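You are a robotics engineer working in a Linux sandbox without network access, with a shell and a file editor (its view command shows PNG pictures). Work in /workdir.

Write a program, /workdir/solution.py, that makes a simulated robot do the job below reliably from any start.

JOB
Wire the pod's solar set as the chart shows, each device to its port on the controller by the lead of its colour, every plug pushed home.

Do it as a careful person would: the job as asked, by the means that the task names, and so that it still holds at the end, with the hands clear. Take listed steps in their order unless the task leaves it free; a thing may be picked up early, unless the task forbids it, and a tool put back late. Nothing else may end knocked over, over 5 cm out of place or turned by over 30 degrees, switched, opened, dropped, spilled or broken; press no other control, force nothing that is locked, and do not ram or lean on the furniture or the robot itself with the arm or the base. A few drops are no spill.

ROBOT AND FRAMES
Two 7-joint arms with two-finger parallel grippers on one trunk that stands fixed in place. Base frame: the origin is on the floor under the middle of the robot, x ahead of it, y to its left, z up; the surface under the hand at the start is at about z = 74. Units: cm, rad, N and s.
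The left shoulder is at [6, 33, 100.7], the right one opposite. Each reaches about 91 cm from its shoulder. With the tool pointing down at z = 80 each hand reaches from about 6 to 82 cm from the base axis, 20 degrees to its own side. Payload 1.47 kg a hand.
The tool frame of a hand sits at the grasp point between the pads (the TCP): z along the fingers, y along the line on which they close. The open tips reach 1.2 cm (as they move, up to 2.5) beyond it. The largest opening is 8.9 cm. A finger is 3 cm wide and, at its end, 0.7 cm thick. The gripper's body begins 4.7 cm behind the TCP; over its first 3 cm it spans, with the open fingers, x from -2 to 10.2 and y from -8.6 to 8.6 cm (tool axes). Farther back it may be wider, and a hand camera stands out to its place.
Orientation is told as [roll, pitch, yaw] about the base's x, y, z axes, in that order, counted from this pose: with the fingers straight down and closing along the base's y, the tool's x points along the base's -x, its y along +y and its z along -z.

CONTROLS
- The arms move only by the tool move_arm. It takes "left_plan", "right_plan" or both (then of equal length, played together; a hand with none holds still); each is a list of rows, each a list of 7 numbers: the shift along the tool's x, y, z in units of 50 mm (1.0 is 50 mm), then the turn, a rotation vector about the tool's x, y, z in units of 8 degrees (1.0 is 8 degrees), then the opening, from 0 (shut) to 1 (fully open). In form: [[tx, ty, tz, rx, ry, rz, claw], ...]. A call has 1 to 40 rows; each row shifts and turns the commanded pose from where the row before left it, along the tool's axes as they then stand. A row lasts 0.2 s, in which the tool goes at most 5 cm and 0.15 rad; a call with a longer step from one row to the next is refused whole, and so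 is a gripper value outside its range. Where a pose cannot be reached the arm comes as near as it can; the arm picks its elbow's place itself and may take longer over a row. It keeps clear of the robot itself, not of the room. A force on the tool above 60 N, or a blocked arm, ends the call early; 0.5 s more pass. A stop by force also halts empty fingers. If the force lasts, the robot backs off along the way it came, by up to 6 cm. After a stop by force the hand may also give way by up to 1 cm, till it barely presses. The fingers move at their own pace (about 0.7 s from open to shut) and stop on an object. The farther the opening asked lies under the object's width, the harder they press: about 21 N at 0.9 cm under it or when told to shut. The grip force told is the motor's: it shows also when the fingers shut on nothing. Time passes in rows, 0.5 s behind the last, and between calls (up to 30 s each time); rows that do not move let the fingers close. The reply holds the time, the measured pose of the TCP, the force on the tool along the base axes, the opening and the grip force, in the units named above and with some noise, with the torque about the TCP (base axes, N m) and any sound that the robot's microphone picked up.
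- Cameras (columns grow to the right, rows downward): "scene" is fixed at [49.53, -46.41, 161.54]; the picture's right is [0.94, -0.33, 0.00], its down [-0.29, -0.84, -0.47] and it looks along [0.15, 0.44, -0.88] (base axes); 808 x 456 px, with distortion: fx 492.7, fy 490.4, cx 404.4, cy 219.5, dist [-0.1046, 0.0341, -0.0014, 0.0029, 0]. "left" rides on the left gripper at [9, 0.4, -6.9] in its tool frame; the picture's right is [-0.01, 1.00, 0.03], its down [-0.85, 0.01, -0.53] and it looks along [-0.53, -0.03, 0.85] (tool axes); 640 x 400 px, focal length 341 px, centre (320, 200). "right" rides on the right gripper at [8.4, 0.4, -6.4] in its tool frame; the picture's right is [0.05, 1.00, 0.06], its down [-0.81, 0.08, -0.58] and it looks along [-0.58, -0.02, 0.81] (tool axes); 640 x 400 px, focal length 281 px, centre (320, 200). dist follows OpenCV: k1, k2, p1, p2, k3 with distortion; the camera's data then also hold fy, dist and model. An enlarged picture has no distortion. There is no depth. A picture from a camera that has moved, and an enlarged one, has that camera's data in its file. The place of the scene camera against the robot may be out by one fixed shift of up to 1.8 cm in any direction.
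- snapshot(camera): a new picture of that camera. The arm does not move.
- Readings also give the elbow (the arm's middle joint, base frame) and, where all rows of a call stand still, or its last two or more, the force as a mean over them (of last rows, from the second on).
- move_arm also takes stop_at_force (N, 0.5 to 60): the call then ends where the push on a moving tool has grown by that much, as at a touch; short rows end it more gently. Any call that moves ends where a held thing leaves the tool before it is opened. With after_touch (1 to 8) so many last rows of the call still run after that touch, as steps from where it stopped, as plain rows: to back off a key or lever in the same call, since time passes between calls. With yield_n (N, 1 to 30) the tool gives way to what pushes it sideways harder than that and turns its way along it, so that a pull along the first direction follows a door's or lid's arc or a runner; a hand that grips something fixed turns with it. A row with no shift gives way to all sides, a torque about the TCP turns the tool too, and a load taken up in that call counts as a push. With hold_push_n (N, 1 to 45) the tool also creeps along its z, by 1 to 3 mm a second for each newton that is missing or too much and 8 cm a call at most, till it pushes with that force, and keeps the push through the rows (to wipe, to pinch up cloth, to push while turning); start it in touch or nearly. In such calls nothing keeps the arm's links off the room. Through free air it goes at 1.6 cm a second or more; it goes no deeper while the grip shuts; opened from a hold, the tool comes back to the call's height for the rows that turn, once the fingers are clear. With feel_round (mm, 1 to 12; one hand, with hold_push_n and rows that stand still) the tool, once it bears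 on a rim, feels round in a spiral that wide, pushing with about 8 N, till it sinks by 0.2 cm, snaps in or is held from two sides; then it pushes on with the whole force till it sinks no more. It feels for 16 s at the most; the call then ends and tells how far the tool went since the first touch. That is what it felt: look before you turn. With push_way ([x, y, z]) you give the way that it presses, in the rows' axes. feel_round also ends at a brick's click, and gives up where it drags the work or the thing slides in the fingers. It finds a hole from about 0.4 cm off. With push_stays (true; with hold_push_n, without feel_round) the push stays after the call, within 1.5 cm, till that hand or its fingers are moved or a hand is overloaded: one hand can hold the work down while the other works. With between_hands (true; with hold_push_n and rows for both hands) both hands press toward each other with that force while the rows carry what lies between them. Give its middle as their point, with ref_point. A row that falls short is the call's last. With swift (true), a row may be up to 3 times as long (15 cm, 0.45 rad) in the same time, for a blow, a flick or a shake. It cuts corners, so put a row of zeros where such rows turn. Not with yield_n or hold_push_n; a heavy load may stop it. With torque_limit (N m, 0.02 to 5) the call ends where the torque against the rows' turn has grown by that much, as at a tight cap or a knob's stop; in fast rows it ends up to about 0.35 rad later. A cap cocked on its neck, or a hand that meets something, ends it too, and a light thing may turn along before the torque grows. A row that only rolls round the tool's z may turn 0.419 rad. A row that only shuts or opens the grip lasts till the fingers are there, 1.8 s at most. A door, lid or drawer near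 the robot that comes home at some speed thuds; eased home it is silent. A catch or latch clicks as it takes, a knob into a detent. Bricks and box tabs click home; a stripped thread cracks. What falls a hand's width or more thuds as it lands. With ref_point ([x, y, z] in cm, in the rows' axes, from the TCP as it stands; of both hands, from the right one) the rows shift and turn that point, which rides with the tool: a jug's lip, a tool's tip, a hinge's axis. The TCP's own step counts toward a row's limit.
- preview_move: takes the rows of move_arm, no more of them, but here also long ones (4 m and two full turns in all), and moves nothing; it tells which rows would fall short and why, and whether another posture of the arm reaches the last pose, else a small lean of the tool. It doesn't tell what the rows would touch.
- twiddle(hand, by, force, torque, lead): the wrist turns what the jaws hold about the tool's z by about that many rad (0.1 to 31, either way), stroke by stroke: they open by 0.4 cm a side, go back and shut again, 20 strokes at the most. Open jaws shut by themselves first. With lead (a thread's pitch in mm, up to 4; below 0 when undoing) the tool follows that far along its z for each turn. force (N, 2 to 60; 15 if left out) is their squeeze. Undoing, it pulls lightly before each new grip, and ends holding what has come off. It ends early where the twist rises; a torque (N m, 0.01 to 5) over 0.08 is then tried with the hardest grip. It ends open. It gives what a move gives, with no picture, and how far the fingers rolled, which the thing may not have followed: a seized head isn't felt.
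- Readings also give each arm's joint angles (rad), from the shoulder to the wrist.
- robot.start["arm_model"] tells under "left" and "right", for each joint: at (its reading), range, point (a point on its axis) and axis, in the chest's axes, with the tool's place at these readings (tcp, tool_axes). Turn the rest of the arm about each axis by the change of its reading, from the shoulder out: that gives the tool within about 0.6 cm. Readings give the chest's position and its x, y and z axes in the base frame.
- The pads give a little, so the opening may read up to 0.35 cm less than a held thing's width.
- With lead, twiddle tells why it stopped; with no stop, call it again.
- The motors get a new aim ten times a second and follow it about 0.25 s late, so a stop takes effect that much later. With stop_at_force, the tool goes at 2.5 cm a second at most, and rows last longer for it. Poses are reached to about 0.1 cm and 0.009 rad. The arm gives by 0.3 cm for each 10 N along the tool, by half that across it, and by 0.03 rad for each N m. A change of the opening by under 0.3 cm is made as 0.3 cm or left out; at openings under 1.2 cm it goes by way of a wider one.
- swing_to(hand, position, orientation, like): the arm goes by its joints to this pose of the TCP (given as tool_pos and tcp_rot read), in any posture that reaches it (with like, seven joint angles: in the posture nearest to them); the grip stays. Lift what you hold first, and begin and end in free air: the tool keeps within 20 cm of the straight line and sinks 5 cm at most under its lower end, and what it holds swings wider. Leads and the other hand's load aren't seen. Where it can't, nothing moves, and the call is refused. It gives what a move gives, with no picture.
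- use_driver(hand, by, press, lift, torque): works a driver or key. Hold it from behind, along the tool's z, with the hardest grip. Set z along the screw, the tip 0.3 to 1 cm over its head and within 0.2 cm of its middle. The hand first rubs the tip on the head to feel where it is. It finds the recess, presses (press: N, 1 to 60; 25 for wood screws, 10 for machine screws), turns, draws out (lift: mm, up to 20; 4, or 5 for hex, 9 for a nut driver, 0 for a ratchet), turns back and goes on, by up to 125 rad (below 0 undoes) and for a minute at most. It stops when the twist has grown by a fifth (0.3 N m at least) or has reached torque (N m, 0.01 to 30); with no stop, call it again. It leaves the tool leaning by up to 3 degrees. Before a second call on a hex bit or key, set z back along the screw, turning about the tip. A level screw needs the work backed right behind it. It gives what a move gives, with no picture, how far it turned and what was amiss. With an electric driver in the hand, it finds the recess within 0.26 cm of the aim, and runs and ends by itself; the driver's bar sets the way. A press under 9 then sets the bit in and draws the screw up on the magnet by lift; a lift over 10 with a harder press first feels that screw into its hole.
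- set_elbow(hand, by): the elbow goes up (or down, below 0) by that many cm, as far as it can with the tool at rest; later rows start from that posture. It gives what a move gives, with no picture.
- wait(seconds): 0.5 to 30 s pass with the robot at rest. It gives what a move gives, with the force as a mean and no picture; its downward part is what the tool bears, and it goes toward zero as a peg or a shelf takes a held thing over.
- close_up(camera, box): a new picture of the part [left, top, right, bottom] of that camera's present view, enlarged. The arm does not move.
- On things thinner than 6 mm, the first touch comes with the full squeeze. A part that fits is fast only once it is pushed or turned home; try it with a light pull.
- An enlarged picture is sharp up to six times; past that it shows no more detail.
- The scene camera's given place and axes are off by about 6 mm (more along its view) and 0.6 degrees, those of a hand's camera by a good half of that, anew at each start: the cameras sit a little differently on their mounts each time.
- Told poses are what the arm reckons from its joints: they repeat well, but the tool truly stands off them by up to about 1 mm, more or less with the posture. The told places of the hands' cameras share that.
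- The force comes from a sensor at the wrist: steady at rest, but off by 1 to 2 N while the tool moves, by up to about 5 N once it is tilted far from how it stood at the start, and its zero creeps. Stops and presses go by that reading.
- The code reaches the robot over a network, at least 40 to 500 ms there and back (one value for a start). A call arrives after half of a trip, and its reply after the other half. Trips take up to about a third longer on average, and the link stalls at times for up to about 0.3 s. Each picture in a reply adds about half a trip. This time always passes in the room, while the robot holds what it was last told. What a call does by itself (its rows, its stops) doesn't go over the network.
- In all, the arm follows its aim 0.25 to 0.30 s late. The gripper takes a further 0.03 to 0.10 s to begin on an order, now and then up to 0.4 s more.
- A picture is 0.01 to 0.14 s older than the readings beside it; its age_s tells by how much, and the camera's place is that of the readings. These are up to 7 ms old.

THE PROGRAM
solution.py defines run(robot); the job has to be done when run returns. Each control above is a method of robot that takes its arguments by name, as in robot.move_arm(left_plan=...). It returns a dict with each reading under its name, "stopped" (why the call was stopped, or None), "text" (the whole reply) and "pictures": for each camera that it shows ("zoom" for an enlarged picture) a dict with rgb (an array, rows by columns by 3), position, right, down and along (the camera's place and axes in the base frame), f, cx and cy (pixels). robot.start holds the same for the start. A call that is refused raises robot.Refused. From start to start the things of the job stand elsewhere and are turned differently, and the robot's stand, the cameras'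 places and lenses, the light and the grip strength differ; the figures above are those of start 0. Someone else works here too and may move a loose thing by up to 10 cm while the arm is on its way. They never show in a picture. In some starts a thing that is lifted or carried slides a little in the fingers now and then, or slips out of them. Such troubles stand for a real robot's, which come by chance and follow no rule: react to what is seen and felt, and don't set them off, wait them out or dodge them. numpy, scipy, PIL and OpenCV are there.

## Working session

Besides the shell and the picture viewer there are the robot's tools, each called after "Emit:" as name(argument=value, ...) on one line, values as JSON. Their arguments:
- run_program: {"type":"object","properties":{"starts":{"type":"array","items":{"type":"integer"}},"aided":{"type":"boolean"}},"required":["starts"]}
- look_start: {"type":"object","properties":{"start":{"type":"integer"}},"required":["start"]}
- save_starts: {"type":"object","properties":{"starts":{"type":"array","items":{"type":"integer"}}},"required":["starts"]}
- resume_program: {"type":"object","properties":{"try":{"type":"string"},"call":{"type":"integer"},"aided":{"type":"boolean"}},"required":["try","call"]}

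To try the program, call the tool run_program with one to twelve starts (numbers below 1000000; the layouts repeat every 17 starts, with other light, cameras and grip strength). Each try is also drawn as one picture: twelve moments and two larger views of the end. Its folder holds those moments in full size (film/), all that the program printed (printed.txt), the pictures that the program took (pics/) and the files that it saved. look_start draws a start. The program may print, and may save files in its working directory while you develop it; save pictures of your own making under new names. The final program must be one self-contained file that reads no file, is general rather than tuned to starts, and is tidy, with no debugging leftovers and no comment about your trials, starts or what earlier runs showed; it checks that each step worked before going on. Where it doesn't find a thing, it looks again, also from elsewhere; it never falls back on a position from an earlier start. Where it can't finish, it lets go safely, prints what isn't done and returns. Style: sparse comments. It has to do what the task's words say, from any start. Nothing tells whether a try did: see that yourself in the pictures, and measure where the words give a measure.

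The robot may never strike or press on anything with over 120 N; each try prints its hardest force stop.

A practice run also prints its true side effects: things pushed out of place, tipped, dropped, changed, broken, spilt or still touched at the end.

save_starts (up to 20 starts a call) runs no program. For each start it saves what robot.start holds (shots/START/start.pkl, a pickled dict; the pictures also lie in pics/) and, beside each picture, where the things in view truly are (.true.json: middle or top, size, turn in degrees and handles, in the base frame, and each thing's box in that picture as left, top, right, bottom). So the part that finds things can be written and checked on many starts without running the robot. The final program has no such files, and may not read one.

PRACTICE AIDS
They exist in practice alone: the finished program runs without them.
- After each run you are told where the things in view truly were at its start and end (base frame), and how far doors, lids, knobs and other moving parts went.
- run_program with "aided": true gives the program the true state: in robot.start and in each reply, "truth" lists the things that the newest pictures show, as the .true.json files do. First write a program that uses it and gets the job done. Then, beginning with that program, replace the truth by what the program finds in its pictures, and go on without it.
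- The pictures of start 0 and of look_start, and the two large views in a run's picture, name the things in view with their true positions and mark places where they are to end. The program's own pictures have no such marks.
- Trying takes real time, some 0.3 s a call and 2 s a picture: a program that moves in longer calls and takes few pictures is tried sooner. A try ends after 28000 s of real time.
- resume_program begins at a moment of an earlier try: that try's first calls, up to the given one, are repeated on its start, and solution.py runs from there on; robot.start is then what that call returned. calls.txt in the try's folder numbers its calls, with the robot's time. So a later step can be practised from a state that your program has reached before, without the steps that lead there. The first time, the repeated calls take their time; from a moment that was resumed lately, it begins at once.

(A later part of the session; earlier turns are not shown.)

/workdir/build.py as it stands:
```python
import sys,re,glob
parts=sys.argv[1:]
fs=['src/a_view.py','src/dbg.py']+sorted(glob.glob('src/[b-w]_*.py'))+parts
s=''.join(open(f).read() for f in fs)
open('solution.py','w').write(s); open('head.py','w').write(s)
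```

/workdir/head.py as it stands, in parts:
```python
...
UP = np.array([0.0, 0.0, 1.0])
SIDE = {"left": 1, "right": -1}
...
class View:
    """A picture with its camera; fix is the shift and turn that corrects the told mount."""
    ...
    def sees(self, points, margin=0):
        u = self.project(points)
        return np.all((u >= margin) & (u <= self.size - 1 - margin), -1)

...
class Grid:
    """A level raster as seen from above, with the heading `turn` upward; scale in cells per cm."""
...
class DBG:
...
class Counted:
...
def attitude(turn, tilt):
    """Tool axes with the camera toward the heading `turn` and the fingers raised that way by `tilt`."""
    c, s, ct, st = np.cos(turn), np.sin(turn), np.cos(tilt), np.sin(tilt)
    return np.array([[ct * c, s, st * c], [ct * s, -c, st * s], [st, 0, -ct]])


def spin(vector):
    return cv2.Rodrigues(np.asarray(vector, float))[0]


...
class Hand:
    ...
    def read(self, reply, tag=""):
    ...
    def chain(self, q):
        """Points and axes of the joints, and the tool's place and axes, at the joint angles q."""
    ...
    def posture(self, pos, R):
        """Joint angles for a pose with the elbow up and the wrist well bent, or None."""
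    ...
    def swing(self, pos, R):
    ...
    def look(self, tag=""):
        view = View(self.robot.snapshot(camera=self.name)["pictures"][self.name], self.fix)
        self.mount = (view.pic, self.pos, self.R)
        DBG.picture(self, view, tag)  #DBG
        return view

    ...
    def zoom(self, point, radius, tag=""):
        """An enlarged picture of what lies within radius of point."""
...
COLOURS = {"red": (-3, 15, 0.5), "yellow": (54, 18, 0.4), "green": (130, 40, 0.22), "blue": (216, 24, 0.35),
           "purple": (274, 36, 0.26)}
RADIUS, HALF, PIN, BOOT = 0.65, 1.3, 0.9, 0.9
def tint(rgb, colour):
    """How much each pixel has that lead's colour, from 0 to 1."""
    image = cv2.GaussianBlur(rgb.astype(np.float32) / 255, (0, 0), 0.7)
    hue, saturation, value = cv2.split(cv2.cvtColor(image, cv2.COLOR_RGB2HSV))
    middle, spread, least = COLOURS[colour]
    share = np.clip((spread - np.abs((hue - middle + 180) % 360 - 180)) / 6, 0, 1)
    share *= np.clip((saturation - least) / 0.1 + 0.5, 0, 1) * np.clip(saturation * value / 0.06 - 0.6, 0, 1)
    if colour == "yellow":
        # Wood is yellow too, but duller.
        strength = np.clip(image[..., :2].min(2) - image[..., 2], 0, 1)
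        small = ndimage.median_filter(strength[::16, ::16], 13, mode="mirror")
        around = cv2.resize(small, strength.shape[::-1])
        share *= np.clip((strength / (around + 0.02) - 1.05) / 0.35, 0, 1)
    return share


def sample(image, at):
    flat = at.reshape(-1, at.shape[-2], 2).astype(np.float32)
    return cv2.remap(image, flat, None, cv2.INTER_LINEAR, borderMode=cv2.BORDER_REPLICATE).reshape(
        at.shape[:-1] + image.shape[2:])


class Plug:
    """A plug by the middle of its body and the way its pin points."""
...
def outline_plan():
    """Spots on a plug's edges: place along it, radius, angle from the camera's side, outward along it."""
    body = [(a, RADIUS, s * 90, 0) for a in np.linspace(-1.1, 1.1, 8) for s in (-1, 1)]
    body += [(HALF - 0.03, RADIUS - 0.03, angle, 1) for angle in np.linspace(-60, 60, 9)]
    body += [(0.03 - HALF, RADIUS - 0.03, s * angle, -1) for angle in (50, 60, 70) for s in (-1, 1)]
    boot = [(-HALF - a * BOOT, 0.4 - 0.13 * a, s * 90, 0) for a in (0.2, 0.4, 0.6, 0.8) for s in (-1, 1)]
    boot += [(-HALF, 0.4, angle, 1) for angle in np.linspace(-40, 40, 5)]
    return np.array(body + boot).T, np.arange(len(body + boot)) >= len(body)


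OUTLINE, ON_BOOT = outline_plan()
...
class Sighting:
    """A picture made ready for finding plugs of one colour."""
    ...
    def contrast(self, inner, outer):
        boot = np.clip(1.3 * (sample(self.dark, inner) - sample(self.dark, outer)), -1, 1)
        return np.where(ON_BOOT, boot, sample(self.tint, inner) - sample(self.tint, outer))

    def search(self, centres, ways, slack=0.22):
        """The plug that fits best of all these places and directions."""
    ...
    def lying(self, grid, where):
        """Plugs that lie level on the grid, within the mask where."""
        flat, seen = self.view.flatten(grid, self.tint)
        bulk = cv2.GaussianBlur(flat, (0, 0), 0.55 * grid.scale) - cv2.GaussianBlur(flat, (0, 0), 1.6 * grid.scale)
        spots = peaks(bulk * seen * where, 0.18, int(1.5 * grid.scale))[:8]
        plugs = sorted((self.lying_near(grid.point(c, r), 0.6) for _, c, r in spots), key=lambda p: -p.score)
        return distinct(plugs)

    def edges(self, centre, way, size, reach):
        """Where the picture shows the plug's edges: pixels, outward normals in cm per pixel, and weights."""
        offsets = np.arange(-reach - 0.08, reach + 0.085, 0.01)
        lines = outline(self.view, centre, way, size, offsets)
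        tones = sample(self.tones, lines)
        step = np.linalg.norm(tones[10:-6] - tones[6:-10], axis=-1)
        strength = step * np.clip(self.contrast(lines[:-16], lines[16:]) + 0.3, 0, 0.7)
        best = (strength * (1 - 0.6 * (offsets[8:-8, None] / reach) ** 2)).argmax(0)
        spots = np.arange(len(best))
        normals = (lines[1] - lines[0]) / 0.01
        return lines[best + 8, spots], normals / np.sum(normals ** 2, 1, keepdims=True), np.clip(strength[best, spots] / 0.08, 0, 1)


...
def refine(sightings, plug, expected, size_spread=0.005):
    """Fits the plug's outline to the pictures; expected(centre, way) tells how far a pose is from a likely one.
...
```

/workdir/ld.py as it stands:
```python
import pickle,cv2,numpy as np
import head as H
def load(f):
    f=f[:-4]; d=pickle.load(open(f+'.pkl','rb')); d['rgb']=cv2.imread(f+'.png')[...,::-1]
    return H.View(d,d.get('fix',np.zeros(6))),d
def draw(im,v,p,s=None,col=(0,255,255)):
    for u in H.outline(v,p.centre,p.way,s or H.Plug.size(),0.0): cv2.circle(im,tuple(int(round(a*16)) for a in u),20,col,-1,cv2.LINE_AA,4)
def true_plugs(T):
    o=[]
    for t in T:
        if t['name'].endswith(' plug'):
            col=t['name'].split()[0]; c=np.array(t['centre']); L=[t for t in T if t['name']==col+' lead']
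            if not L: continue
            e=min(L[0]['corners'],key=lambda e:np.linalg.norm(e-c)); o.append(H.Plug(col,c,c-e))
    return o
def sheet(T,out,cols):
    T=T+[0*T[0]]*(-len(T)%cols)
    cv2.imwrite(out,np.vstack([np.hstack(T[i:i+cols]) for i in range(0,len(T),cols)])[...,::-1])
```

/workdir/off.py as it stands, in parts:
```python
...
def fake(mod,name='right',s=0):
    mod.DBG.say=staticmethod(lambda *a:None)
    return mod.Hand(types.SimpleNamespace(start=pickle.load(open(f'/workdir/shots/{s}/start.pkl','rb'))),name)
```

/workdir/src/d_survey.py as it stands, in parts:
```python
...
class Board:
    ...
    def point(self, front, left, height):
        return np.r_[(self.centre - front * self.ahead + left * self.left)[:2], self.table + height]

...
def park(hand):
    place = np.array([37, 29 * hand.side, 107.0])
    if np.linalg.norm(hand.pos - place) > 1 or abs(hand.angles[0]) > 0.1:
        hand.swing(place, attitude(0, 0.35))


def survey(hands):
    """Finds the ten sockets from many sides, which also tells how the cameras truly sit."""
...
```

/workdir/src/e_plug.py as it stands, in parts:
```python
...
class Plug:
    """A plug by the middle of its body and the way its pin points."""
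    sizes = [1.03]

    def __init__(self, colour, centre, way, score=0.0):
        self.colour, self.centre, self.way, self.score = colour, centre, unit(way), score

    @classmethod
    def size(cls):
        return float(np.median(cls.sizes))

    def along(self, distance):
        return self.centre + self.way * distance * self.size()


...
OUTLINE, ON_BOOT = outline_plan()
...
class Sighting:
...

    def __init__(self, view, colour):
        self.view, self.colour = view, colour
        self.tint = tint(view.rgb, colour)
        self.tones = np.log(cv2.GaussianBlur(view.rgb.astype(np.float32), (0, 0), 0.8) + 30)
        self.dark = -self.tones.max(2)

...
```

View /workdir/v/a.png

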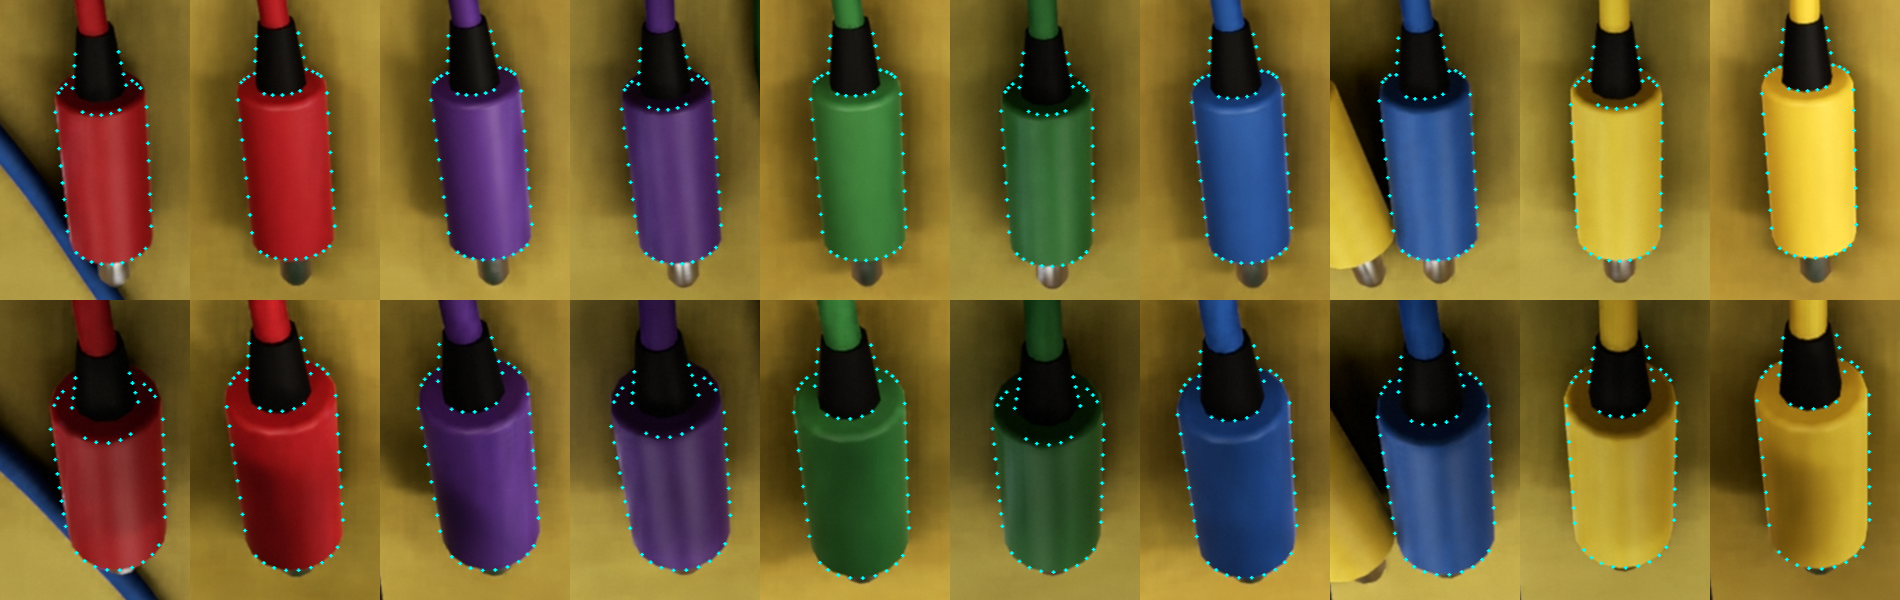

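```bash
cd /workdir && python3 - <<'E'
s=open('src/e_plug.py').read()
s=s.replace('''    boot += [(-HALF, 0.4, angle, 1) for angle in np.linspace(-40, 40, 5)]
''','''    boot += [(-HALF, 0.4, angle, 1) for angle in np.linspace(-50, 50, 7)]
''')
s=s.replace('''        boot = np.clip(1.3 * (sample(self.dark, inner) - sample(self.dark, outer)), -1, 1)
        return np.where(ON_BOOT, boot, sample(self.tint, inner) - sample(self.tint, outer))
''','''        coloured = sample(self.tint, inner)
        darker = np.clip(1.3 * (sample(self.dark, inner) - sample(self.dark, outer)), -1, 1)
        return np.where(ON_BOOT, np.minimum(darker, 1 - 1.3 * coloured), coloured - sample(self.tint, outer))
''')
s=s.replace('''        step = np.linalg.norm(tones[10:-6] - tones[6:-10], axis=-1)
''','''        tones -= 0.6 * tones.mean(-1, keepdims=True)
        step = np.linalg.norm(tones[10:-6] - tones[6:-10], axis=-1)
''').replace('strength[best, spots] / 0.08','strength[best, spots] / 0.04').replace('np.clip(saturation * value / 0.06 - 0.6, 0, 1)','np.clip(saturation * value / 0.03 - 0.7, 0, 1)')
open('src/e_plug.py','w').write(s)
E
python3 build.py && python3 t_fit.py
cat > t_held.py <<'E'
from ld import *; import glob,time
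from head import *
R='runs/008_start11/'; cols='red red purple purple green green blue blue yellow yellow'.split()
T=[];T2=[]
for c,a,b in zip(cols,sorted(glob.glob(R+'*_held.png')),sorted(glob.glob(R+'*_out.png'))):
    (va,da),(vb,db)=load(a),load(b)
    tp=min([p for p in true_plugs(da['truth']) if p.colour==c],key=lambda p:np.linalg.norm(p.centre-da['tool'][0]))
    pos,Rm=da['tool']; c0=pos+Rm@[-.43,0,2.47]
    sa,sb=Sighting(va,c),Sighting(vb,c)
    p=sa.search([c0+a*UP+b*Rm[:,1] for a in np.arange(-1.5,1.5,.15) for b in(-.1,0,.1)],[spin(Rm[:,1]*t)@-UP for t in np.arange(-.5,.51,.07)],0.15)
    q,s=refine([sa],p,lambda c,w:np.r_[Rm.T@(c-c0)/[.5,.3,.1],(w+UP)/.3])
    tq=min([p for p in true_plugs(db['truth']) if p.colour==c],key=lambda p:np.linalg.norm(p.centre-da['tool'][0]))
    r,s2=refine([sb],Plug(c,tq.centre,-UP),lambda c,w:np.r_[(c-tq.centre)/[.05,.05,1],(w+UP)/.05])
    print(c,'%.2f'%p.score,'| %.2f %.3f'%(q.score,s),Rm.T@(q.centre-tp.centre),Rm.T@(q.centre-pos),Rm.T@(q.way+UP),'| %.2f %.3f'%(r.score,s2),r.centre-tq.centre,r.way)
    im=va.rgb.copy(); draw(im,va,q,s); T.append(im[40:340,225:415]); im=vb.rgb.copy(); draw(im,vb,r,s2); T2.append(im[40:340,225:415])
sheet(T+T2,'v/b.png',10)
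E
python3 t_held.py
cat > t_over.py <<'E'
from ld import *; import glob,time
from head import *
def test(v,T,name):
    TP=true_plugs(T); z=np.median([p.centre[2] for p in TP if p.centre[2]<77]); g=Grid([53,0,z],58,19,4); o=[]; t=time.time()
    for c in COLOURS:
        F=Sighting(v,c).lying(g,True); tp=[p for p in TP if p.colour==c and v.sees(p.centre,10) and p.centre[2]<z+1.5]; used=[]
        for p in tp:
            m=[f for f in F if np.linalg.norm(f.centre-p.centre)<1.6]; used+=m
            o.append('%s%.2f%s'%(c[0],m[0].score,'' if m[0].way@p.way>.9 else '!DIR') if m else c[0]+'MISS')
        o+=['(%s%.2f)'%(c[0],f.score) for f in F if f not in used and f.score>.25]
    print(name,' '.join(o),'%.1f'%(time.time()-t))
for f in sorted(glob.glob('runs/008_start11/*_over.png')):
    v,d=load(f); test(v,d['truth'],f[-20:])
for f in sorted(glob.glob('runs/003_start*/log.pkl')):
    L=pickle.load(open(f,'rb'))
    print(f,type(L),type(L[0]),[x[0] if isinstance(x,tuple) else list(x)[:5] for x in L][:12]); break
E
python3 t_over.py
```

```text
red 0.97 [ 0.06 -0.18  0.04] | 1.00 1.002 [ 0.12 -0.09  0.02] [0.01 0.   0.07] | 1.00 1.001 [ 0.01 -0.01 -0.01] [ 0.    0.   -0.01] 0.05 0.09
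red 1.00 [-0.05  0.12  0.04] | 1.00 0.999 [-0.02  0.02  0.02] [-0.01 -0.01  0.08] | 1.00 0.991 [ 0.02 -0.03  0.05] [-0.    0.   -0.01] 0.04 0.08
purple 1.00 [-0.12  0.05  0.04] | 1.00 1.007 [-0.09 -0.06  0.03] [-0.02 -0.03  0.06] | 0.98 1.001 [ 0.   -0.02  0.03] [ 0.  0. -0.] 0.04 0.08
purple 0.90 [ 0.18 -0.13  0.04] | 0.98 1.007 [ 0.08 -0.06  0.03] [0.03 0.   0.07] | 0.97 1.002 [-0.    0.02  0.04] [-0.  0.  0.] 0.04 0.07
green 1.00 [-0.01  0.13  0.04] | 1.00 1.004 [-0.03  0.06  0.03] [ 0.01 -0.    0.06] | 0.99 0.999 [-0.   -0.02  0.03] [-0.    0.   -0.01] 0.04 0.08
green 1.00 [-0.06 -0.18  0.04] | 1.00 0.998 [ 0.   -0.15  0.02] [-0.03  0.01  0.06] | 0.99 0.996 [ 0. -0. -0.] [ 0. -0. -0.] 0.03 0.07
blue 1.00 [0.02 0.16 0.04] | 1.00 1.017 [-0.06  0.08  0.03] [-0.02 -0.    0.05] | 0.99 1.014 [ 0.    0.01 -0.  ] [-0.  0. -0.] 0.03 0.07
blue 0.94 [ 0.02 -0.03  0.04] | 0.98 1.010 [ 0.04 -0.05  0.03] [ 0.01 -0.    0.05] | 1.00 1.007 [-0.01  0.   -0.  ] [ 0. -0.  0.] 0.04 0.08
yellow 0.74 [ 0.02 -0.18  0.04] | 1.00 1.010 [-0.   -0.05  0.03] [-0.04 -0.    0.06] | 0.97 1.008 [-0.01 -0.04 -0.06] [-0.  0.  0.] 0.06 0.10
yellow 0.91 [-0.14 -0.02  0.04] | 1.00 1.018 [-0.04 -0.04  0.03] [0.02 0.01 0.05] | 0.92 1.011 [ 0.01  0.02 -0.01] [-0. -0. -0.] 0.06 0.10
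red 0.73 | 0.89 1.025 [-0.27  0.13  0.26] [-0.73  0.08  2.69] [-0.01  0.03 -0.06] | 0.91 1.024 [ 0.06 -0.08 -0.12] [-0.04 -0.   -1.  ]
red 0.72 | 0.73 1.028 [0.9  0.07 0.14] [0.49 0.08 2.57] [ 0.26 -0.02  0.44] | 0.89 1.025 [ 0.06 -0.06 -0.1 ] [-0.03  0.   -1.  ]
purple 0.76 | 0.91 1.026 [-0.16  0.1   0.23] [-0.69  0.16  2.66] [-0.01  0.04 -0.04] | 0.89 1.023 [ 0.07 -0.08 -0.07] [-0.01  0.01 -1.  ]
purple 0.57 | 0.47 1.027 [ 0.59  0.03 -0.08] [0.24 0.01 2.64] [ 0.07 -0.05  0.19] | 0.91 1.025 [ 0.02 -0.16 -0.12] [-0.03  0.03 -1.  ]
green 0.78 | 0.85 1.027 [-0.1   0.2   0.21] [-0.53  0.2   2.63] [-0.01  0.02 -0.04] | 0.93 1.023 [ 0.07 -0.05 -0.09] [-0.03  0.01 -1.  ]
green 0.80 | 0.77 1.025 [-0.05  0.12  0.28] [-0.57  0.09  2.68] [0.02 0.02 0.08] | 0.91 1.023 [ 0.01 -0.12 -0.1 ] [-0.02  0.01 -1.  ]
blue 0.75 | 0.93 1.026 [-0.19  0.18  0.28] [-0.72  0.1   2.67] [-0.01  0.03 -0.05] | 0.93 1.023 [ 0.07 -0.08 -0.03] [ 0.    0.02 -1.  ]
blue 0.34 | 0.50 1.029 [-0.09  0.03 -0.41] [-0.43  0.19  2.49] [-0.03  0.08 -0.36] | 0.45 1.029 [ 0.04  0.07 -0.19] [ 0.1   0.01 -0.99]
yellow 0.76 | 0.76 1.030 [0.91 0.13 0.05] [0.5  0.05 2.51] [ 0.22 -0.03  0.41] | 0.91 1.025 [ 0.06 -0.12 -0.01] [-0.04  0.02 -1.  ]
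yellow 0.58 | 0.85 1.029 [0.94 0.   0.12] [0.53 0.04 2.57] [ 0.27 -0.08  0.46] | 0.87 1.027 [ 0.05 -0.05  0.04] [-0.03  0.02 -1.  ]
p0035_right_over.png r0.79 (r0.33) (r0.29) y0.67 y0.53 (y0.41) (y0.34) (y0.27) (y0.26) (y0.25) g0.67 g0.65 b0.72 b0.70 p0.80 (p0.52) 0.2
/p0071_left_over.png r0.77 (r0.38) (r0.33) (r0.33) (r0.32) (r0.32) (r0.26) y0.74 (y0.32) (y0.30) (y0.27) (y0.25) g0.65 (g0.26) b0.87 p0.81 p0.69 0.2
/p0107_left_over.png (r0.38) (r0.34) (r0.27) (r0.27) y0.66 (y0.34) (y0.31) (y0.29) (y0.27) g0.70 b0.87 p0.86 p0.73 0.2
p0143_right_over.png (r0.34) (r0.30) y0.65 y0.60 (y0.42) (y0.39) (y0.37) (y0.27) (y0.25) g0.66 g0.60 b0.69 b0.75 p0.86 (p0.33) 0.2
/p0177_left_over.png (r0.37) (r0.31) (r0.26) yMISS (y0.50) (y0.43) (y0.36) (y0.34) (y0.32) g0.70 b0.84 (p0.30) (p0.26) 0.2
p0213_right_over.png (r0.31) (r0.27) y0.65 y0.55!DIR (y0.55) (y0.54) (y0.45) (y0.30) (y0.28) (y0.27) g0.67 (g0.33) b0.73 b0.72 (p0.27) (p0.26) (p0.25) 0.2
/p0249_left_over.png (r0.43) (r0.32) (r0.31) (r0.29) (r0.27) (r0.26) y0.67 (y0.36) (y0.34) (y0.33) (y0.32) (y0.30) b0.87 (p0.35) 0.2
p0284_right_over.png (r0.34) (r0.32) y0.65 yMISS (y0.50) (y0.40) (y0.36) b0.81 (b0.37) (b0.34) (p0.34) (p0.30) 0.2
p0321_right_over.png (r0.38) (r0.30) y0.59 y0.60 (y0.43) (y0.40) (y0.27) (p0.35) (p0.26) 0.2
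/p0356_left_over.png (r0.33) (r0.33) (r0.29) (r0.27) (r0.25) y0.58 (y0.34) (y0.30) (y0.26) (p0.38) (p0.35) 0.2
runs/003_start0/log.pkl <class 'list'> <class 'dict'> [['position', 'right', 'down', 'along', 'f'], ['position', 'right', 'down', 'along', 'f'], ['position', 'right', 'down', 'along', 'f'], ['position', 'right', 'down', 'along', 'f'], ['position', 'right', 'down', 'along', 'f']]
```

View /workdir/v/b.png

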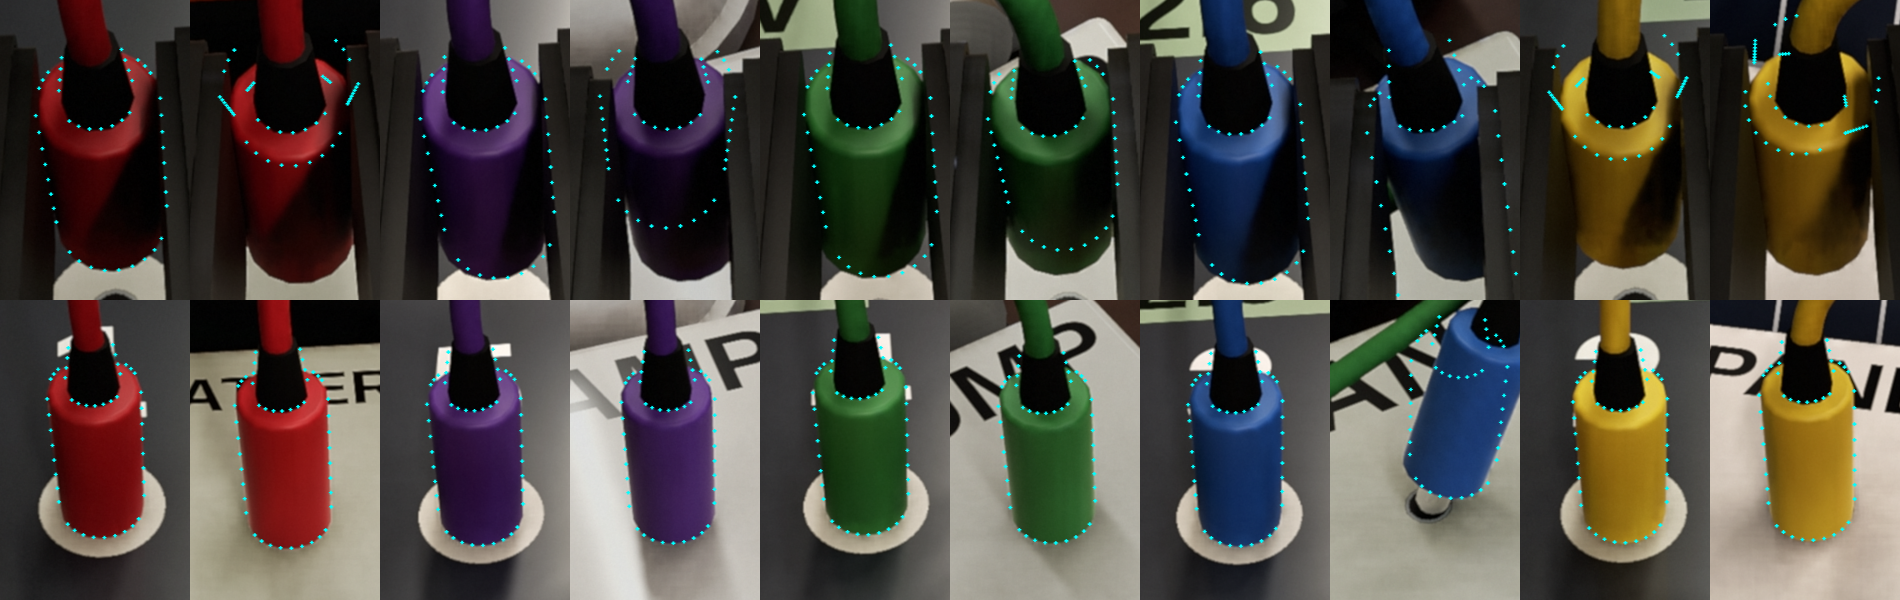

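```bash
cd /workdir && python3 - <<'E'
s=open('src/e_plug.py').read()
s=s.replace('''    def __init__(self, view, colour):
        self.view, self.colour = view, colour
''','''    def __init__(self, view, colour, shaded=False):
        self.view, self.colour, self.shaded = view, colour, shaded
''')
s=s.replace('''        return np.where(ON_BOOT, np.minimum(darker, 1 - 1.3 * coloured), coloured - sample(self.tint, outer))
''','''        body = np.maximum(coloured, darker) if self.shaded else coloured
        body = body - sample(self.tint, outer)
        if self.shaded:
            body = np.where(OUTLINE[3] > 0, body + np.minimum(darker, 0), body)
        return np.where(ON_BOOT, np.minimum(darker, 1 - 1.3 * coloured), body)
''')
s=s.replace('sizes = [1.03]','sizes = [1.01]')
open('src/e_plug.py','w').write(s)
s=open('t_held.py').read()
s=s.replace('Sighting(va,c),','Sighting(va,c,True),').replace('np.arange(-.5,.51,.07)','np.arange(-.3,.31,.05)').replace('-1.5,1.5,.15','-1.2,1.21,.1')
open('t_held.py','w').write(s)
s=open('t_over.py').read()
s=s[:s.index("for f in sorted(glob.glob('runs/008")]+'''
for f in sorted(glob.glob('runs/003_start*/log.pkl')):
    for d in pickle.load(open(f,'rb')):
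        if d.get('tag','').startswith(('near','far')) or 'far' in d.get('tag',''): test(View(d),d['truth'],f[5:16]+d['tag'])
'''
open('t_over.py','w').write(s)
E
python3 build.py; python3 t_held.py; python3 t_over.py
```

```text
red 0.89 | 0.91 1.007 [-0.19  0.14  0.18] [-0.64  0.09  2.61] [-0.02  0.03 -0.07] | 1.00 1.007 [ 0.04 -0.09 -0.1 ] [-0.05 -0.   -1.  ]
red 0.82 | 0.86 1.008 [-0.08  0.12  0.12] [-0.49  0.13  2.55] [-0.01  0.03 -0.04] | 0.96 1.006 [ 0.04 -0.07 -0.09] [-0.05 -0.   -1.  ]
purple 0.97 | 0.96 1.007 [-0.1   0.1   0.16] [-0.63  0.16  2.59] [-0.01  0.04 -0.04] | 0.98 1.005 [ 0.06 -0.09 -0.06] [-0.03  0.01 -1.  ]
purple 0.88 | 0.63 1.006 [ 0.07  0.05 -0.08] [-0.28  0.03  2.64] [-0.02 -0.01 -0.08] | 0.96 1.006 [ 0.01 -0.15 -0.11] [-0.06  0.02 -1.  ]
green 0.94 | 0.87 1.007 [-0.05  0.19  0.17] [-0.49  0.19  2.59] [-0.01  0.02 -0.04] | 0.93 1.005 [ 0.05 -0.05 -0.08] [-0.05  0.01 -1.  ]
green 0.95 | 0.87 1.007 [-0.18  0.11  0.17] [-0.7   0.08  2.57] [-0.01  0.01 -0.05] | 0.93 1.006 [-0.01 -0.11 -0.09] [-0.04  0.02 -1.  ]
blue 0.95 | 0.96 1.007 [-0.13  0.18  0.21] [-0.65  0.1   2.6 ] [-0.01  0.03 -0.05] | 1.00 1.004 [ 0.06 -0.08 -0.03] [-0.02  0.02 -1.  ]
blue 0.55 | 0.46 1.007 [ 0.21 -0.15 -0.31] [-0.12  0.01  2.6 ] [-0.02 -0.04 -0.13] | 0.51 1.009 [ 0.04  0.07 -0.18] [ 0.08  0.03 -1.  ]
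yellow 0.65 | 0.85 1.007 [-0.2   0.13  0.14] [-0.61  0.05  2.6 ] [-0.01 -0.02 -0.06] | 0.91 1.008 [ 0.03 -0.12  0.02] [-0.06  0.02 -1.  ]
yellow 0.54 | 0.83 1.007 [-0.11  0.04  0.14] [-0.52  0.08  2.59] [-0.01 -0.03 -0.05] | 0.91 1.008 [ 0.04 -0.05  0.03] [-0.05  0.01 -1.  ]
003_start0/near r0.51!DIR r0.53!DIR (r0.40) (r0.36) (r0.27) y0.84 (y0.37) (y0.34) (y0.32) (y0.30) (y0.27) g0.82 (g0.63) b0.85 (b0.36) p0.83 (p0.35) (p0.32) (p0.29) (p0.26) 0.3
003_start0/near r0.58 (r0.34) (r0.34) y0.58 y0.91 (y0.39) (y0.38) (y0.34) (y0.31) (y0.28) g0.82 b0.50 b0.86 p0.80 (p0.28) (p0.26) 0.2
003_start0/far r0.55!DIR r0.72 (r0.45) (r0.39) (r0.27) y0.77 (y0.37) (y0.35) (y0.33) (y0.32) (y0.29) (y0.29) g0.81 g0.80 b0.88 (b0.27) p0.89 (p0.44) (p0.41) (p0.28) (p0.26) 0.2
003_start0/far r0.55 (r0.32) (r0.28) y0.68 y0.90 (y0.41) (y0.40) (y0.33) (y0.31) (y0.30) (y0.25) g0.84 b0.54 b0.86 p0.51 (p0.52) (p0.29) (p0.28) 0.2
003_start1/near r0.71 r0.68 (r0.38) (r0.31) y0.83 (y0.43) (y0.33) (y0.26) g0.75 g0.65 (g0.38) (g0.30) b0.76 (b0.35) (b0.32) (b0.31) (b0.27) (b0.26) p0.74 (p0.28) 0.3
003_start1/near r0.73 (r0.32) (r0.27) y0.72 y0.90 (y0.39) (y0.37) (y0.25) (y0.25) g0.75 (g0.33) b0.51 b0.82 (b0.38) (b0.36) (b0.32) (b0.31) (b0.30) p0.84 0.3
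003_start1/far r0.58 r0.75 (r0.30) (r0.28) yMISS (y0.40) (y0.37) (y0.28) (y0.27) (y0.27) (y0.26) (y0.25) g0.78 g0.69 (g0.42) (g0.41) (g0.40) (g0.31) (g0.28) b0.79 (b0.32) (b0.29) (b0.28) (b0.26) p0.63 (p0.57) (p0.35) 0.3
003_start1/far r0.72 y0.81 y0.94 (y0.37) (y0.31) (y0.29) g0.83 (g0.35) b0.66 b0.79 (b0.37) (b0.36) (b0.30) (b0.29) (b0.28) (b0.27) p0.47!DIR 0.3
003_start11near r0.81 r0.50 (r0.36) (r0.30) (r0.28) (r0.26) y0.70 g0.80 b0.73 p0.83 0.2
003_start11near r0.78 (r0.35) (r0.35) (r0.29) y0.72 y0.57 (y0.35) (y0.33) (y0.32) g0.61 g0.72 b0.72 b0.77 p0.86 0.2
003_start11far r0.79 r0.57 (r0.35) (r0.32) (r0.30) y0.61 (y0.40) (y0.31) (y0.30) (y0.29) (y0.26) g0.77 b0.77 pMISS 0.2
003_start11far r0.86 (r0.32) y0.64 y0.68 (y0.35) (y0.33) (y0.31) (y0.27) g0.72 g0.73 b0.81 b0.77 p0.83 (p0.41) 0.2
003_start13near r0.75 (r0.36) (r0.28) (r0.25) y0.70 (y0.37) (y0.35) (y0.35) (y0.33) (y0.32) (y0.32) (y0.31) g0.82 b0.52 (b0.31) (b0.30) p0.79 p0.80 (p0.31) (p0.29) (p0.27) 0.3
003_start13near r0.36 r0.67 (r0.40) (r0.36) (r0.32) (r0.30) (r0.29) y0.76 y0.90 (y0.43) (y0.32) (y0.31) (y0.29) (y0.27) (y0.25) g0.89 (g0.66) b0.53!DIR b0.72 (b0.40) (b0.38) (b0.28) (b0.26) p0.91 (p0.30) 0.3
003_start13far r0.76 (r0.40) (r0.33) (r0.28) (r0.26) y0.67 (y0.35) (y0.32) (y0.32) (y0.30) (y0.30) (y0.28) (y0.27) g0.90 b0.68 (b0.25) (b0.25) p0.93 p0.75 (p0.32) (p0.29) (p0.29) (p0.26) 0.3
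003_start13far r0.45 r0.76 (r0.39) (r0.33) (r0.32) y0.82 y0.87 (y0.47) (y0.38) (y0.36) (y0.36) (y0.35) (y0.32) g0.75 g0.90 b0.68 b0.68 (b0.31) (b0.31) (b0.28) (b0.26) pMISS (p0.33) 0.3
003_start15near r0.61 y0.94 (y0.34) (y0.31) (y0.28) g0.89 (g0.40) (g0.37) (g0.32) (g0.28) b0.81 p0.93 0.2
003_start15near r0.93 y0.69 y0.93 (y0.42) (y0.40) (y0.37) (y0.27) (y0.25) g0.63 g0.86 (g0.37) (g0.35) (g0.29) (g0.28) b0.79 b0.87 p0.95 0.3
003_start15far r0.64 y0.92 (y0.40) (y0.36) g0.88 (g0.38) (g0.37) (g0.35) (g0.32) (g0.31) b0.88 (b0.31) (b0.26) p0.86 (p0.30) 0.3
003_start15far r0.96 y0.89 y0.93 (y0.50) (y0.41) (y0.36) (y0.35) (y0.35) (y0.33) g0.81 g0.79 (g0.38) b0.80 b0.81 p0.88 (p0.66) 0.2
003_start16near r0.70 r0.87 y0.63 (y0.45) (y0.34) (y0.32) (y0.30) (y0.27) (y0.25) g0.95 g0.83 (g0.44) (g0.43) (g0.38) (g0.38) (g0.34) (g0.31) b0.88 (b0.40) (b0.27) p0.88 p0.86 (p0.43) (p0.41) (p0.37) (p0.35) (p0.34) (p0.32) 0.3
003_start16near r0.72 y0.93 (y0.33) (y0.30) (y0.28) (y0.26) g0.85 (g0.42) (g0.41) (g0.40) (g0.37) (g0.37) (g0.36) (g0.36) b0.49 b0.89 p0.77 (p0.42) (p0.34) (p0.29) (p0.27) 0.3
003_start16far r0.65!DIR r0.85 yMISS (y0.41) (y0.39) (y0.32) (y0.28) (y0.25) g0.94 g0.90 (g0.44) (g0.44) (g0.43) (g0.35) (g0.32) (g0.30) b0.88 (b0.31) (b0.29) (b0.27) (b0.26) p0.82 p0.86 (p0.42) (p0.36) (p0.35) (p0.33) (p0.30) (p0.27) 0.3
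003_start16far r0.83 yMISS (y0.48) (y0.38) (y0.36) (y0.31) (y0.28) (y0.25) gMISS (g0.47) (g0.36) (g0.35) (g0.31) (g0.31) (g0.31) (g0.28) (g0.27) b0.64 b0.89 (b0.33) p0.81 (p0.35) (p0.25) 0.3
003_start3/near r0.59 rMISS (r0.54) (r0.43) (r0.40) (r0.38) (r0.29) y0.92 (y0.38) (y0.36) (y0.35) (y0.30) (y0.29) (y0.27) g0.92 (g0.37) (g0.26) b0.74 p0.89 (p0.35) (p0.35) 0.3
003_start3/near r0.76 (r0.36) y0.96 y0.98 (y0.46) (y0.43) (y0.37) (y0.31) (y0.30) (y0.28) g0.95 (g0.64) (g0.39) (g0.37) (g0.34) (g0.31) (g0.27) b0.91 b0.74 (b0.43) (b0.40) (b0.39) (b0.38) (b0.36) (b0.35) p0.90 (p0.29) (p0.27) 0.3
003_start3/far r0.64 r0.59 (r0.34) (r0.32) y0.95 (y0.39) (y0.39) (y0.38) (y0.27) g0.87 (g0.37) (g0.32) b0.85 pMISS (p0.59) (p0.38) (p0.33) (p0.31) 0.3
003_start3/far r0.79 (r0.29) y0.99 y0.97 (y0.41) (y0.38) (y0.34) (y0.34) (y0.33) (y0.28) g0.96 (g0.88) (g0.44) (g0.40) (g0.39) (g0.37) (g0.35) (g0.27) b0.89 b0.75 (b0.34) (b0.33) (b0.28) (b0.27) (b0.26) (b0.26) pMISS (p0.43) (p0.38) (p0.28) (p0.27) (p0.25) 0.3
003_start5/near r0.63 r0.49!DIR (r0.36) (r0.36) (r0.34) (r0.27) (r0.25) y0.81 (y0.37) (y0.29) (y0.29) (y0.27) (y0.26) (y0.26) g0.85 b0.88 (b0.35) (b0.29) p0.70 p0.80 (p0.29) (p0.27) 0.3
003_start5/near r0.68 (r0.30) y0.81 (y0.34) (y0.30) (y0.29) (y0.26) (y0.26) g0.78 (g0.37) (g0.28) b0.85 (b0.35) (b0.33) (b0.30) (b0.30) p0.71 (p0.32) (p0.26) 0.3
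003_start5/far r0.57 r0.76 (r0.38) (r0.26) y0.84 (y0.48) (y0.43) (y0.33) (y0.30) (y0.26) (y0.26) g0.87 (g0.39) b0.90 (b0.43) p0.73 p0.86 0.3
003_start5/far r0.77 (r0.30) (r0.29) (r0.28) yMISS (y0.46) (y0.38) (y0.34) (y0.28) g0.88 (g0.39) (g0.33) (g0.25) b0.46!DIR b0.81 (b0.35) (b0.34) (b0.33) p0.76 (p0.33) (p0.30) (p0.26) 0.3
```

View /workdir/v/b.png

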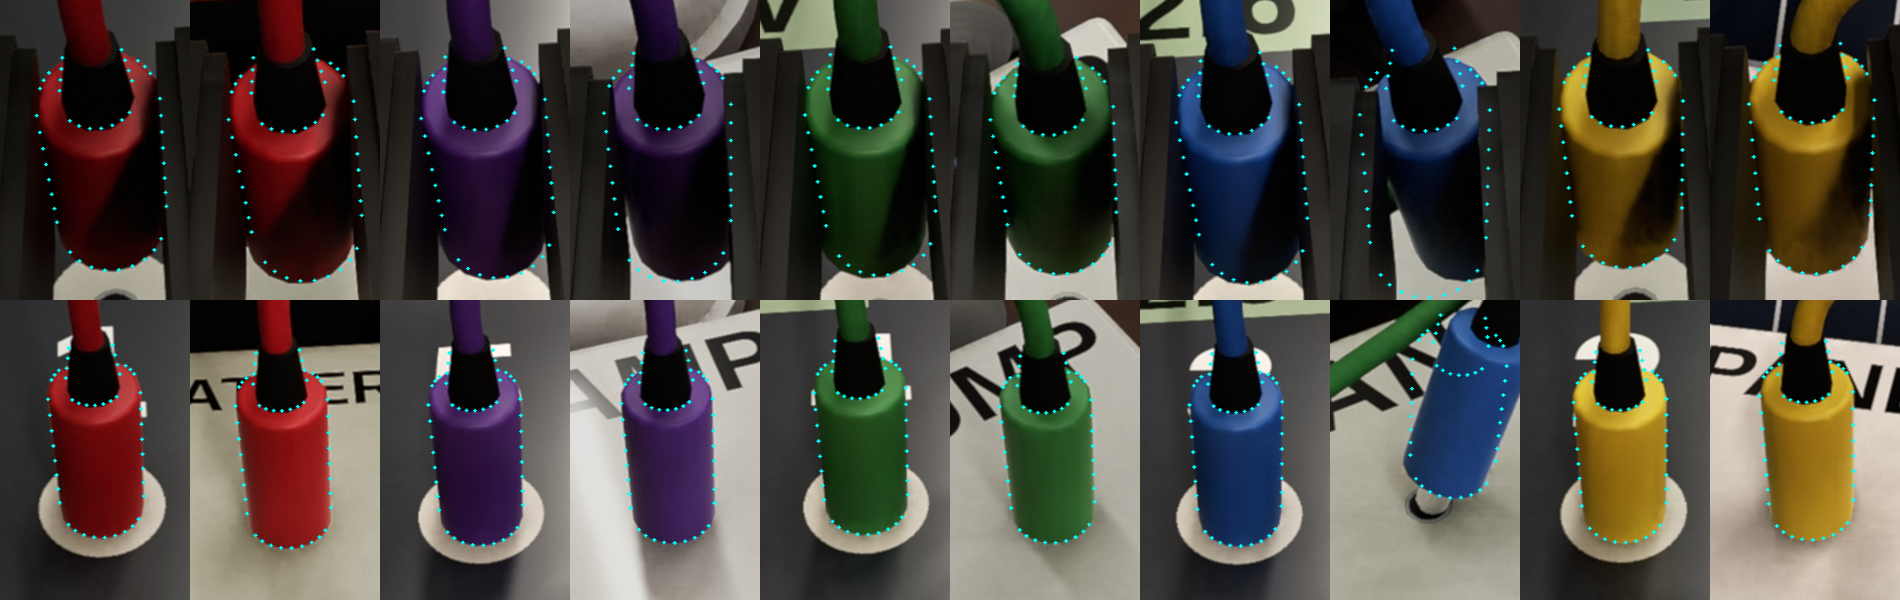

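```bash
cd /workdir && cat > t_ik.py <<'E'
import head,off
from head import *
for n in SIDE:
    h=off.fake(head,n)
    for x,y,z,tu,t in ((37,29,107,0,.35),(40,29,107,0,.8),(42,28,105,0,.8),(44,27,104,-.15,.75),(44,27,104,0,.7),(50,12,95,0,1.5),(52,8,95,0,1.5),(55,5,97,0,1.5),(55,15,97,0,1.5)):
        q=h.posture(np.array([x,y*h.side,z]),attitude(tu*h.side,t)); print(n,x,y,z,t,q, None if q is None else h.chain(q)[0][[3,5]].ravel())
E
python3 t_ik.py
```

```text
left 37 29 107 0.35 [-0.13 -0.9   0.2   2.55  0.16  1.13 -0.02] [-13.4   29.43 123.    21.41  28.85 127.57]
left 40 29 107 0.8 [-0.04 -1.12  0.2   2.89  0.17  0.57  0.02] [-18.05  31.05 118.15  17.01  29.17 118.75]
left 42 28 105 0.8 [-0.   -0.99  0.2   2.9   0.09  0.43  0.11] [-15.67  31.95 121.09  19.04  28.84 116.78]
left 44 27 104 0.75 [-0.01 -0.85  0.2   2.83  0.33  0.41 -0.22] [-12.52  31.71 123.98  21.76  28.63 117.01]
left 44 27 104 0.7 [ 0.   -0.82  0.2   2.79  0.05  0.47  0.15] [-11.95  31.98 124.43  22.36  28.15 118.04]
left 50 12 95 1.5 [ 0.54 -0.05  0.2   2.69 -2.3   1.14  2.78] [  8.65  30.18 130.21  25.89  14.66 103.84]
left 52 8 95 1.5 [ 0.59  0.07  0.2   2.55 -2.26  1.16  2.74] [ 11.4   28.13 129.55  27.88  11.   103.7 ]
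left 55 5 97 1.5 [ 0.58  0.13  0.2   2.4  -2.24  1.11  2.66] [ 12.84  27.24 129.08  30.86   8.55 105.44]
left 55 15 97 1.5 [ 0.35 -0.04  0.2   2.6  -2.48  1.01  2.8 ] [  9.23  30.69 130.19  30.89  17.54 105.88]
right 37 29 107 0.35 [-0.13 -0.9   0.2   2.55  0.16  1.13 -0.02] [-13.42 -29.38 122.99  21.39 -28.84 127.58]
right 40 29 107 0.8 [-0.04 -1.12  0.2   2.89  0.17  0.57  0.02] [-18.06 -31.   118.14  17.   -29.16 118.74]
right 42 28 105 0.8 [-0.   -0.99  0.2   2.9   0.09  0.43  0.11] [-15.69 -31.92 121.09  19.02 -28.83 116.77]
right 44 27 104 0.75 [-0.01 -0.85  0.2   2.83  0.33  0.41 -0.23] [-12.53 -31.68 123.98  21.75 -28.63 117.01]
right 44 27 104 0.7 [ 0.   -0.82  0.2   2.79  0.05  0.47  0.15] [-11.97 -31.95 124.43  22.35 -28.15 118.04]
right 50 12 95 1.5 [ 0.54 -0.05  0.2   2.69 -2.3   1.14  2.78] [  8.64 -30.17 130.22  25.88 -14.67 103.85]
right 52 8 95 1.5 [ 0.59  0.07  0.2   2.55 -2.26  1.16  2.74] [ 11.39 -28.12 129.57  27.87 -11.02 103.71]
right 55 5 97 1.5 [ 0.58  0.13  0.2   2.41 -2.24  1.1   2.66] [ 12.83 -27.24 129.1   30.85  -8.56 105.45]
right 55 15 97 1.5 [ 0.35 -0.04  0.2   2.6  -2.48  1.01  2.8 ] [  9.22 -30.69 130.2   30.88 -17.55 105.89]
```

```bash
cd /workdir && python3 - <<'E'
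s=open('src/d_survey.py').read()
s=s.replace("place = np.array([37, 29 * hand.side, 107.0])","place = np.array([42, 29 * hand.side, 106.0])").replace("hand.swing(place, attitude(0, 0.35))","hand.swing(place, attitude(0, 0.72))")
open('src/d_survey.py','w').write(s)
E
cat > src/x_data.py <<'E'


def run(robot):
    robot=Counted(robot)
    hands=[Hand(robot,n) for n in SIDE]
    board=survey(hands); pickle.dump(board.sockets,open('sockets.pkl','wb'))
    for h in hands:
        v=h.look('park'); T=[t for t in DBG.truth if t['name'].endswith('plug')]
        for t in T:
            if t['centre'][1]*h.side>0: h.zoom(np.array(t['centre']),4.5,'z'+t['name'].split()[0])
    for h in hands:
        h.swing(board.point(16,8*h.side,22),attitude(board.turn,1.5)); h.look('chart'); h.zoom(board.point(-22,0,13),18,'chartz'); park(h)
E
python3 build.py src/x_data.py
```

```text
(no output)
```

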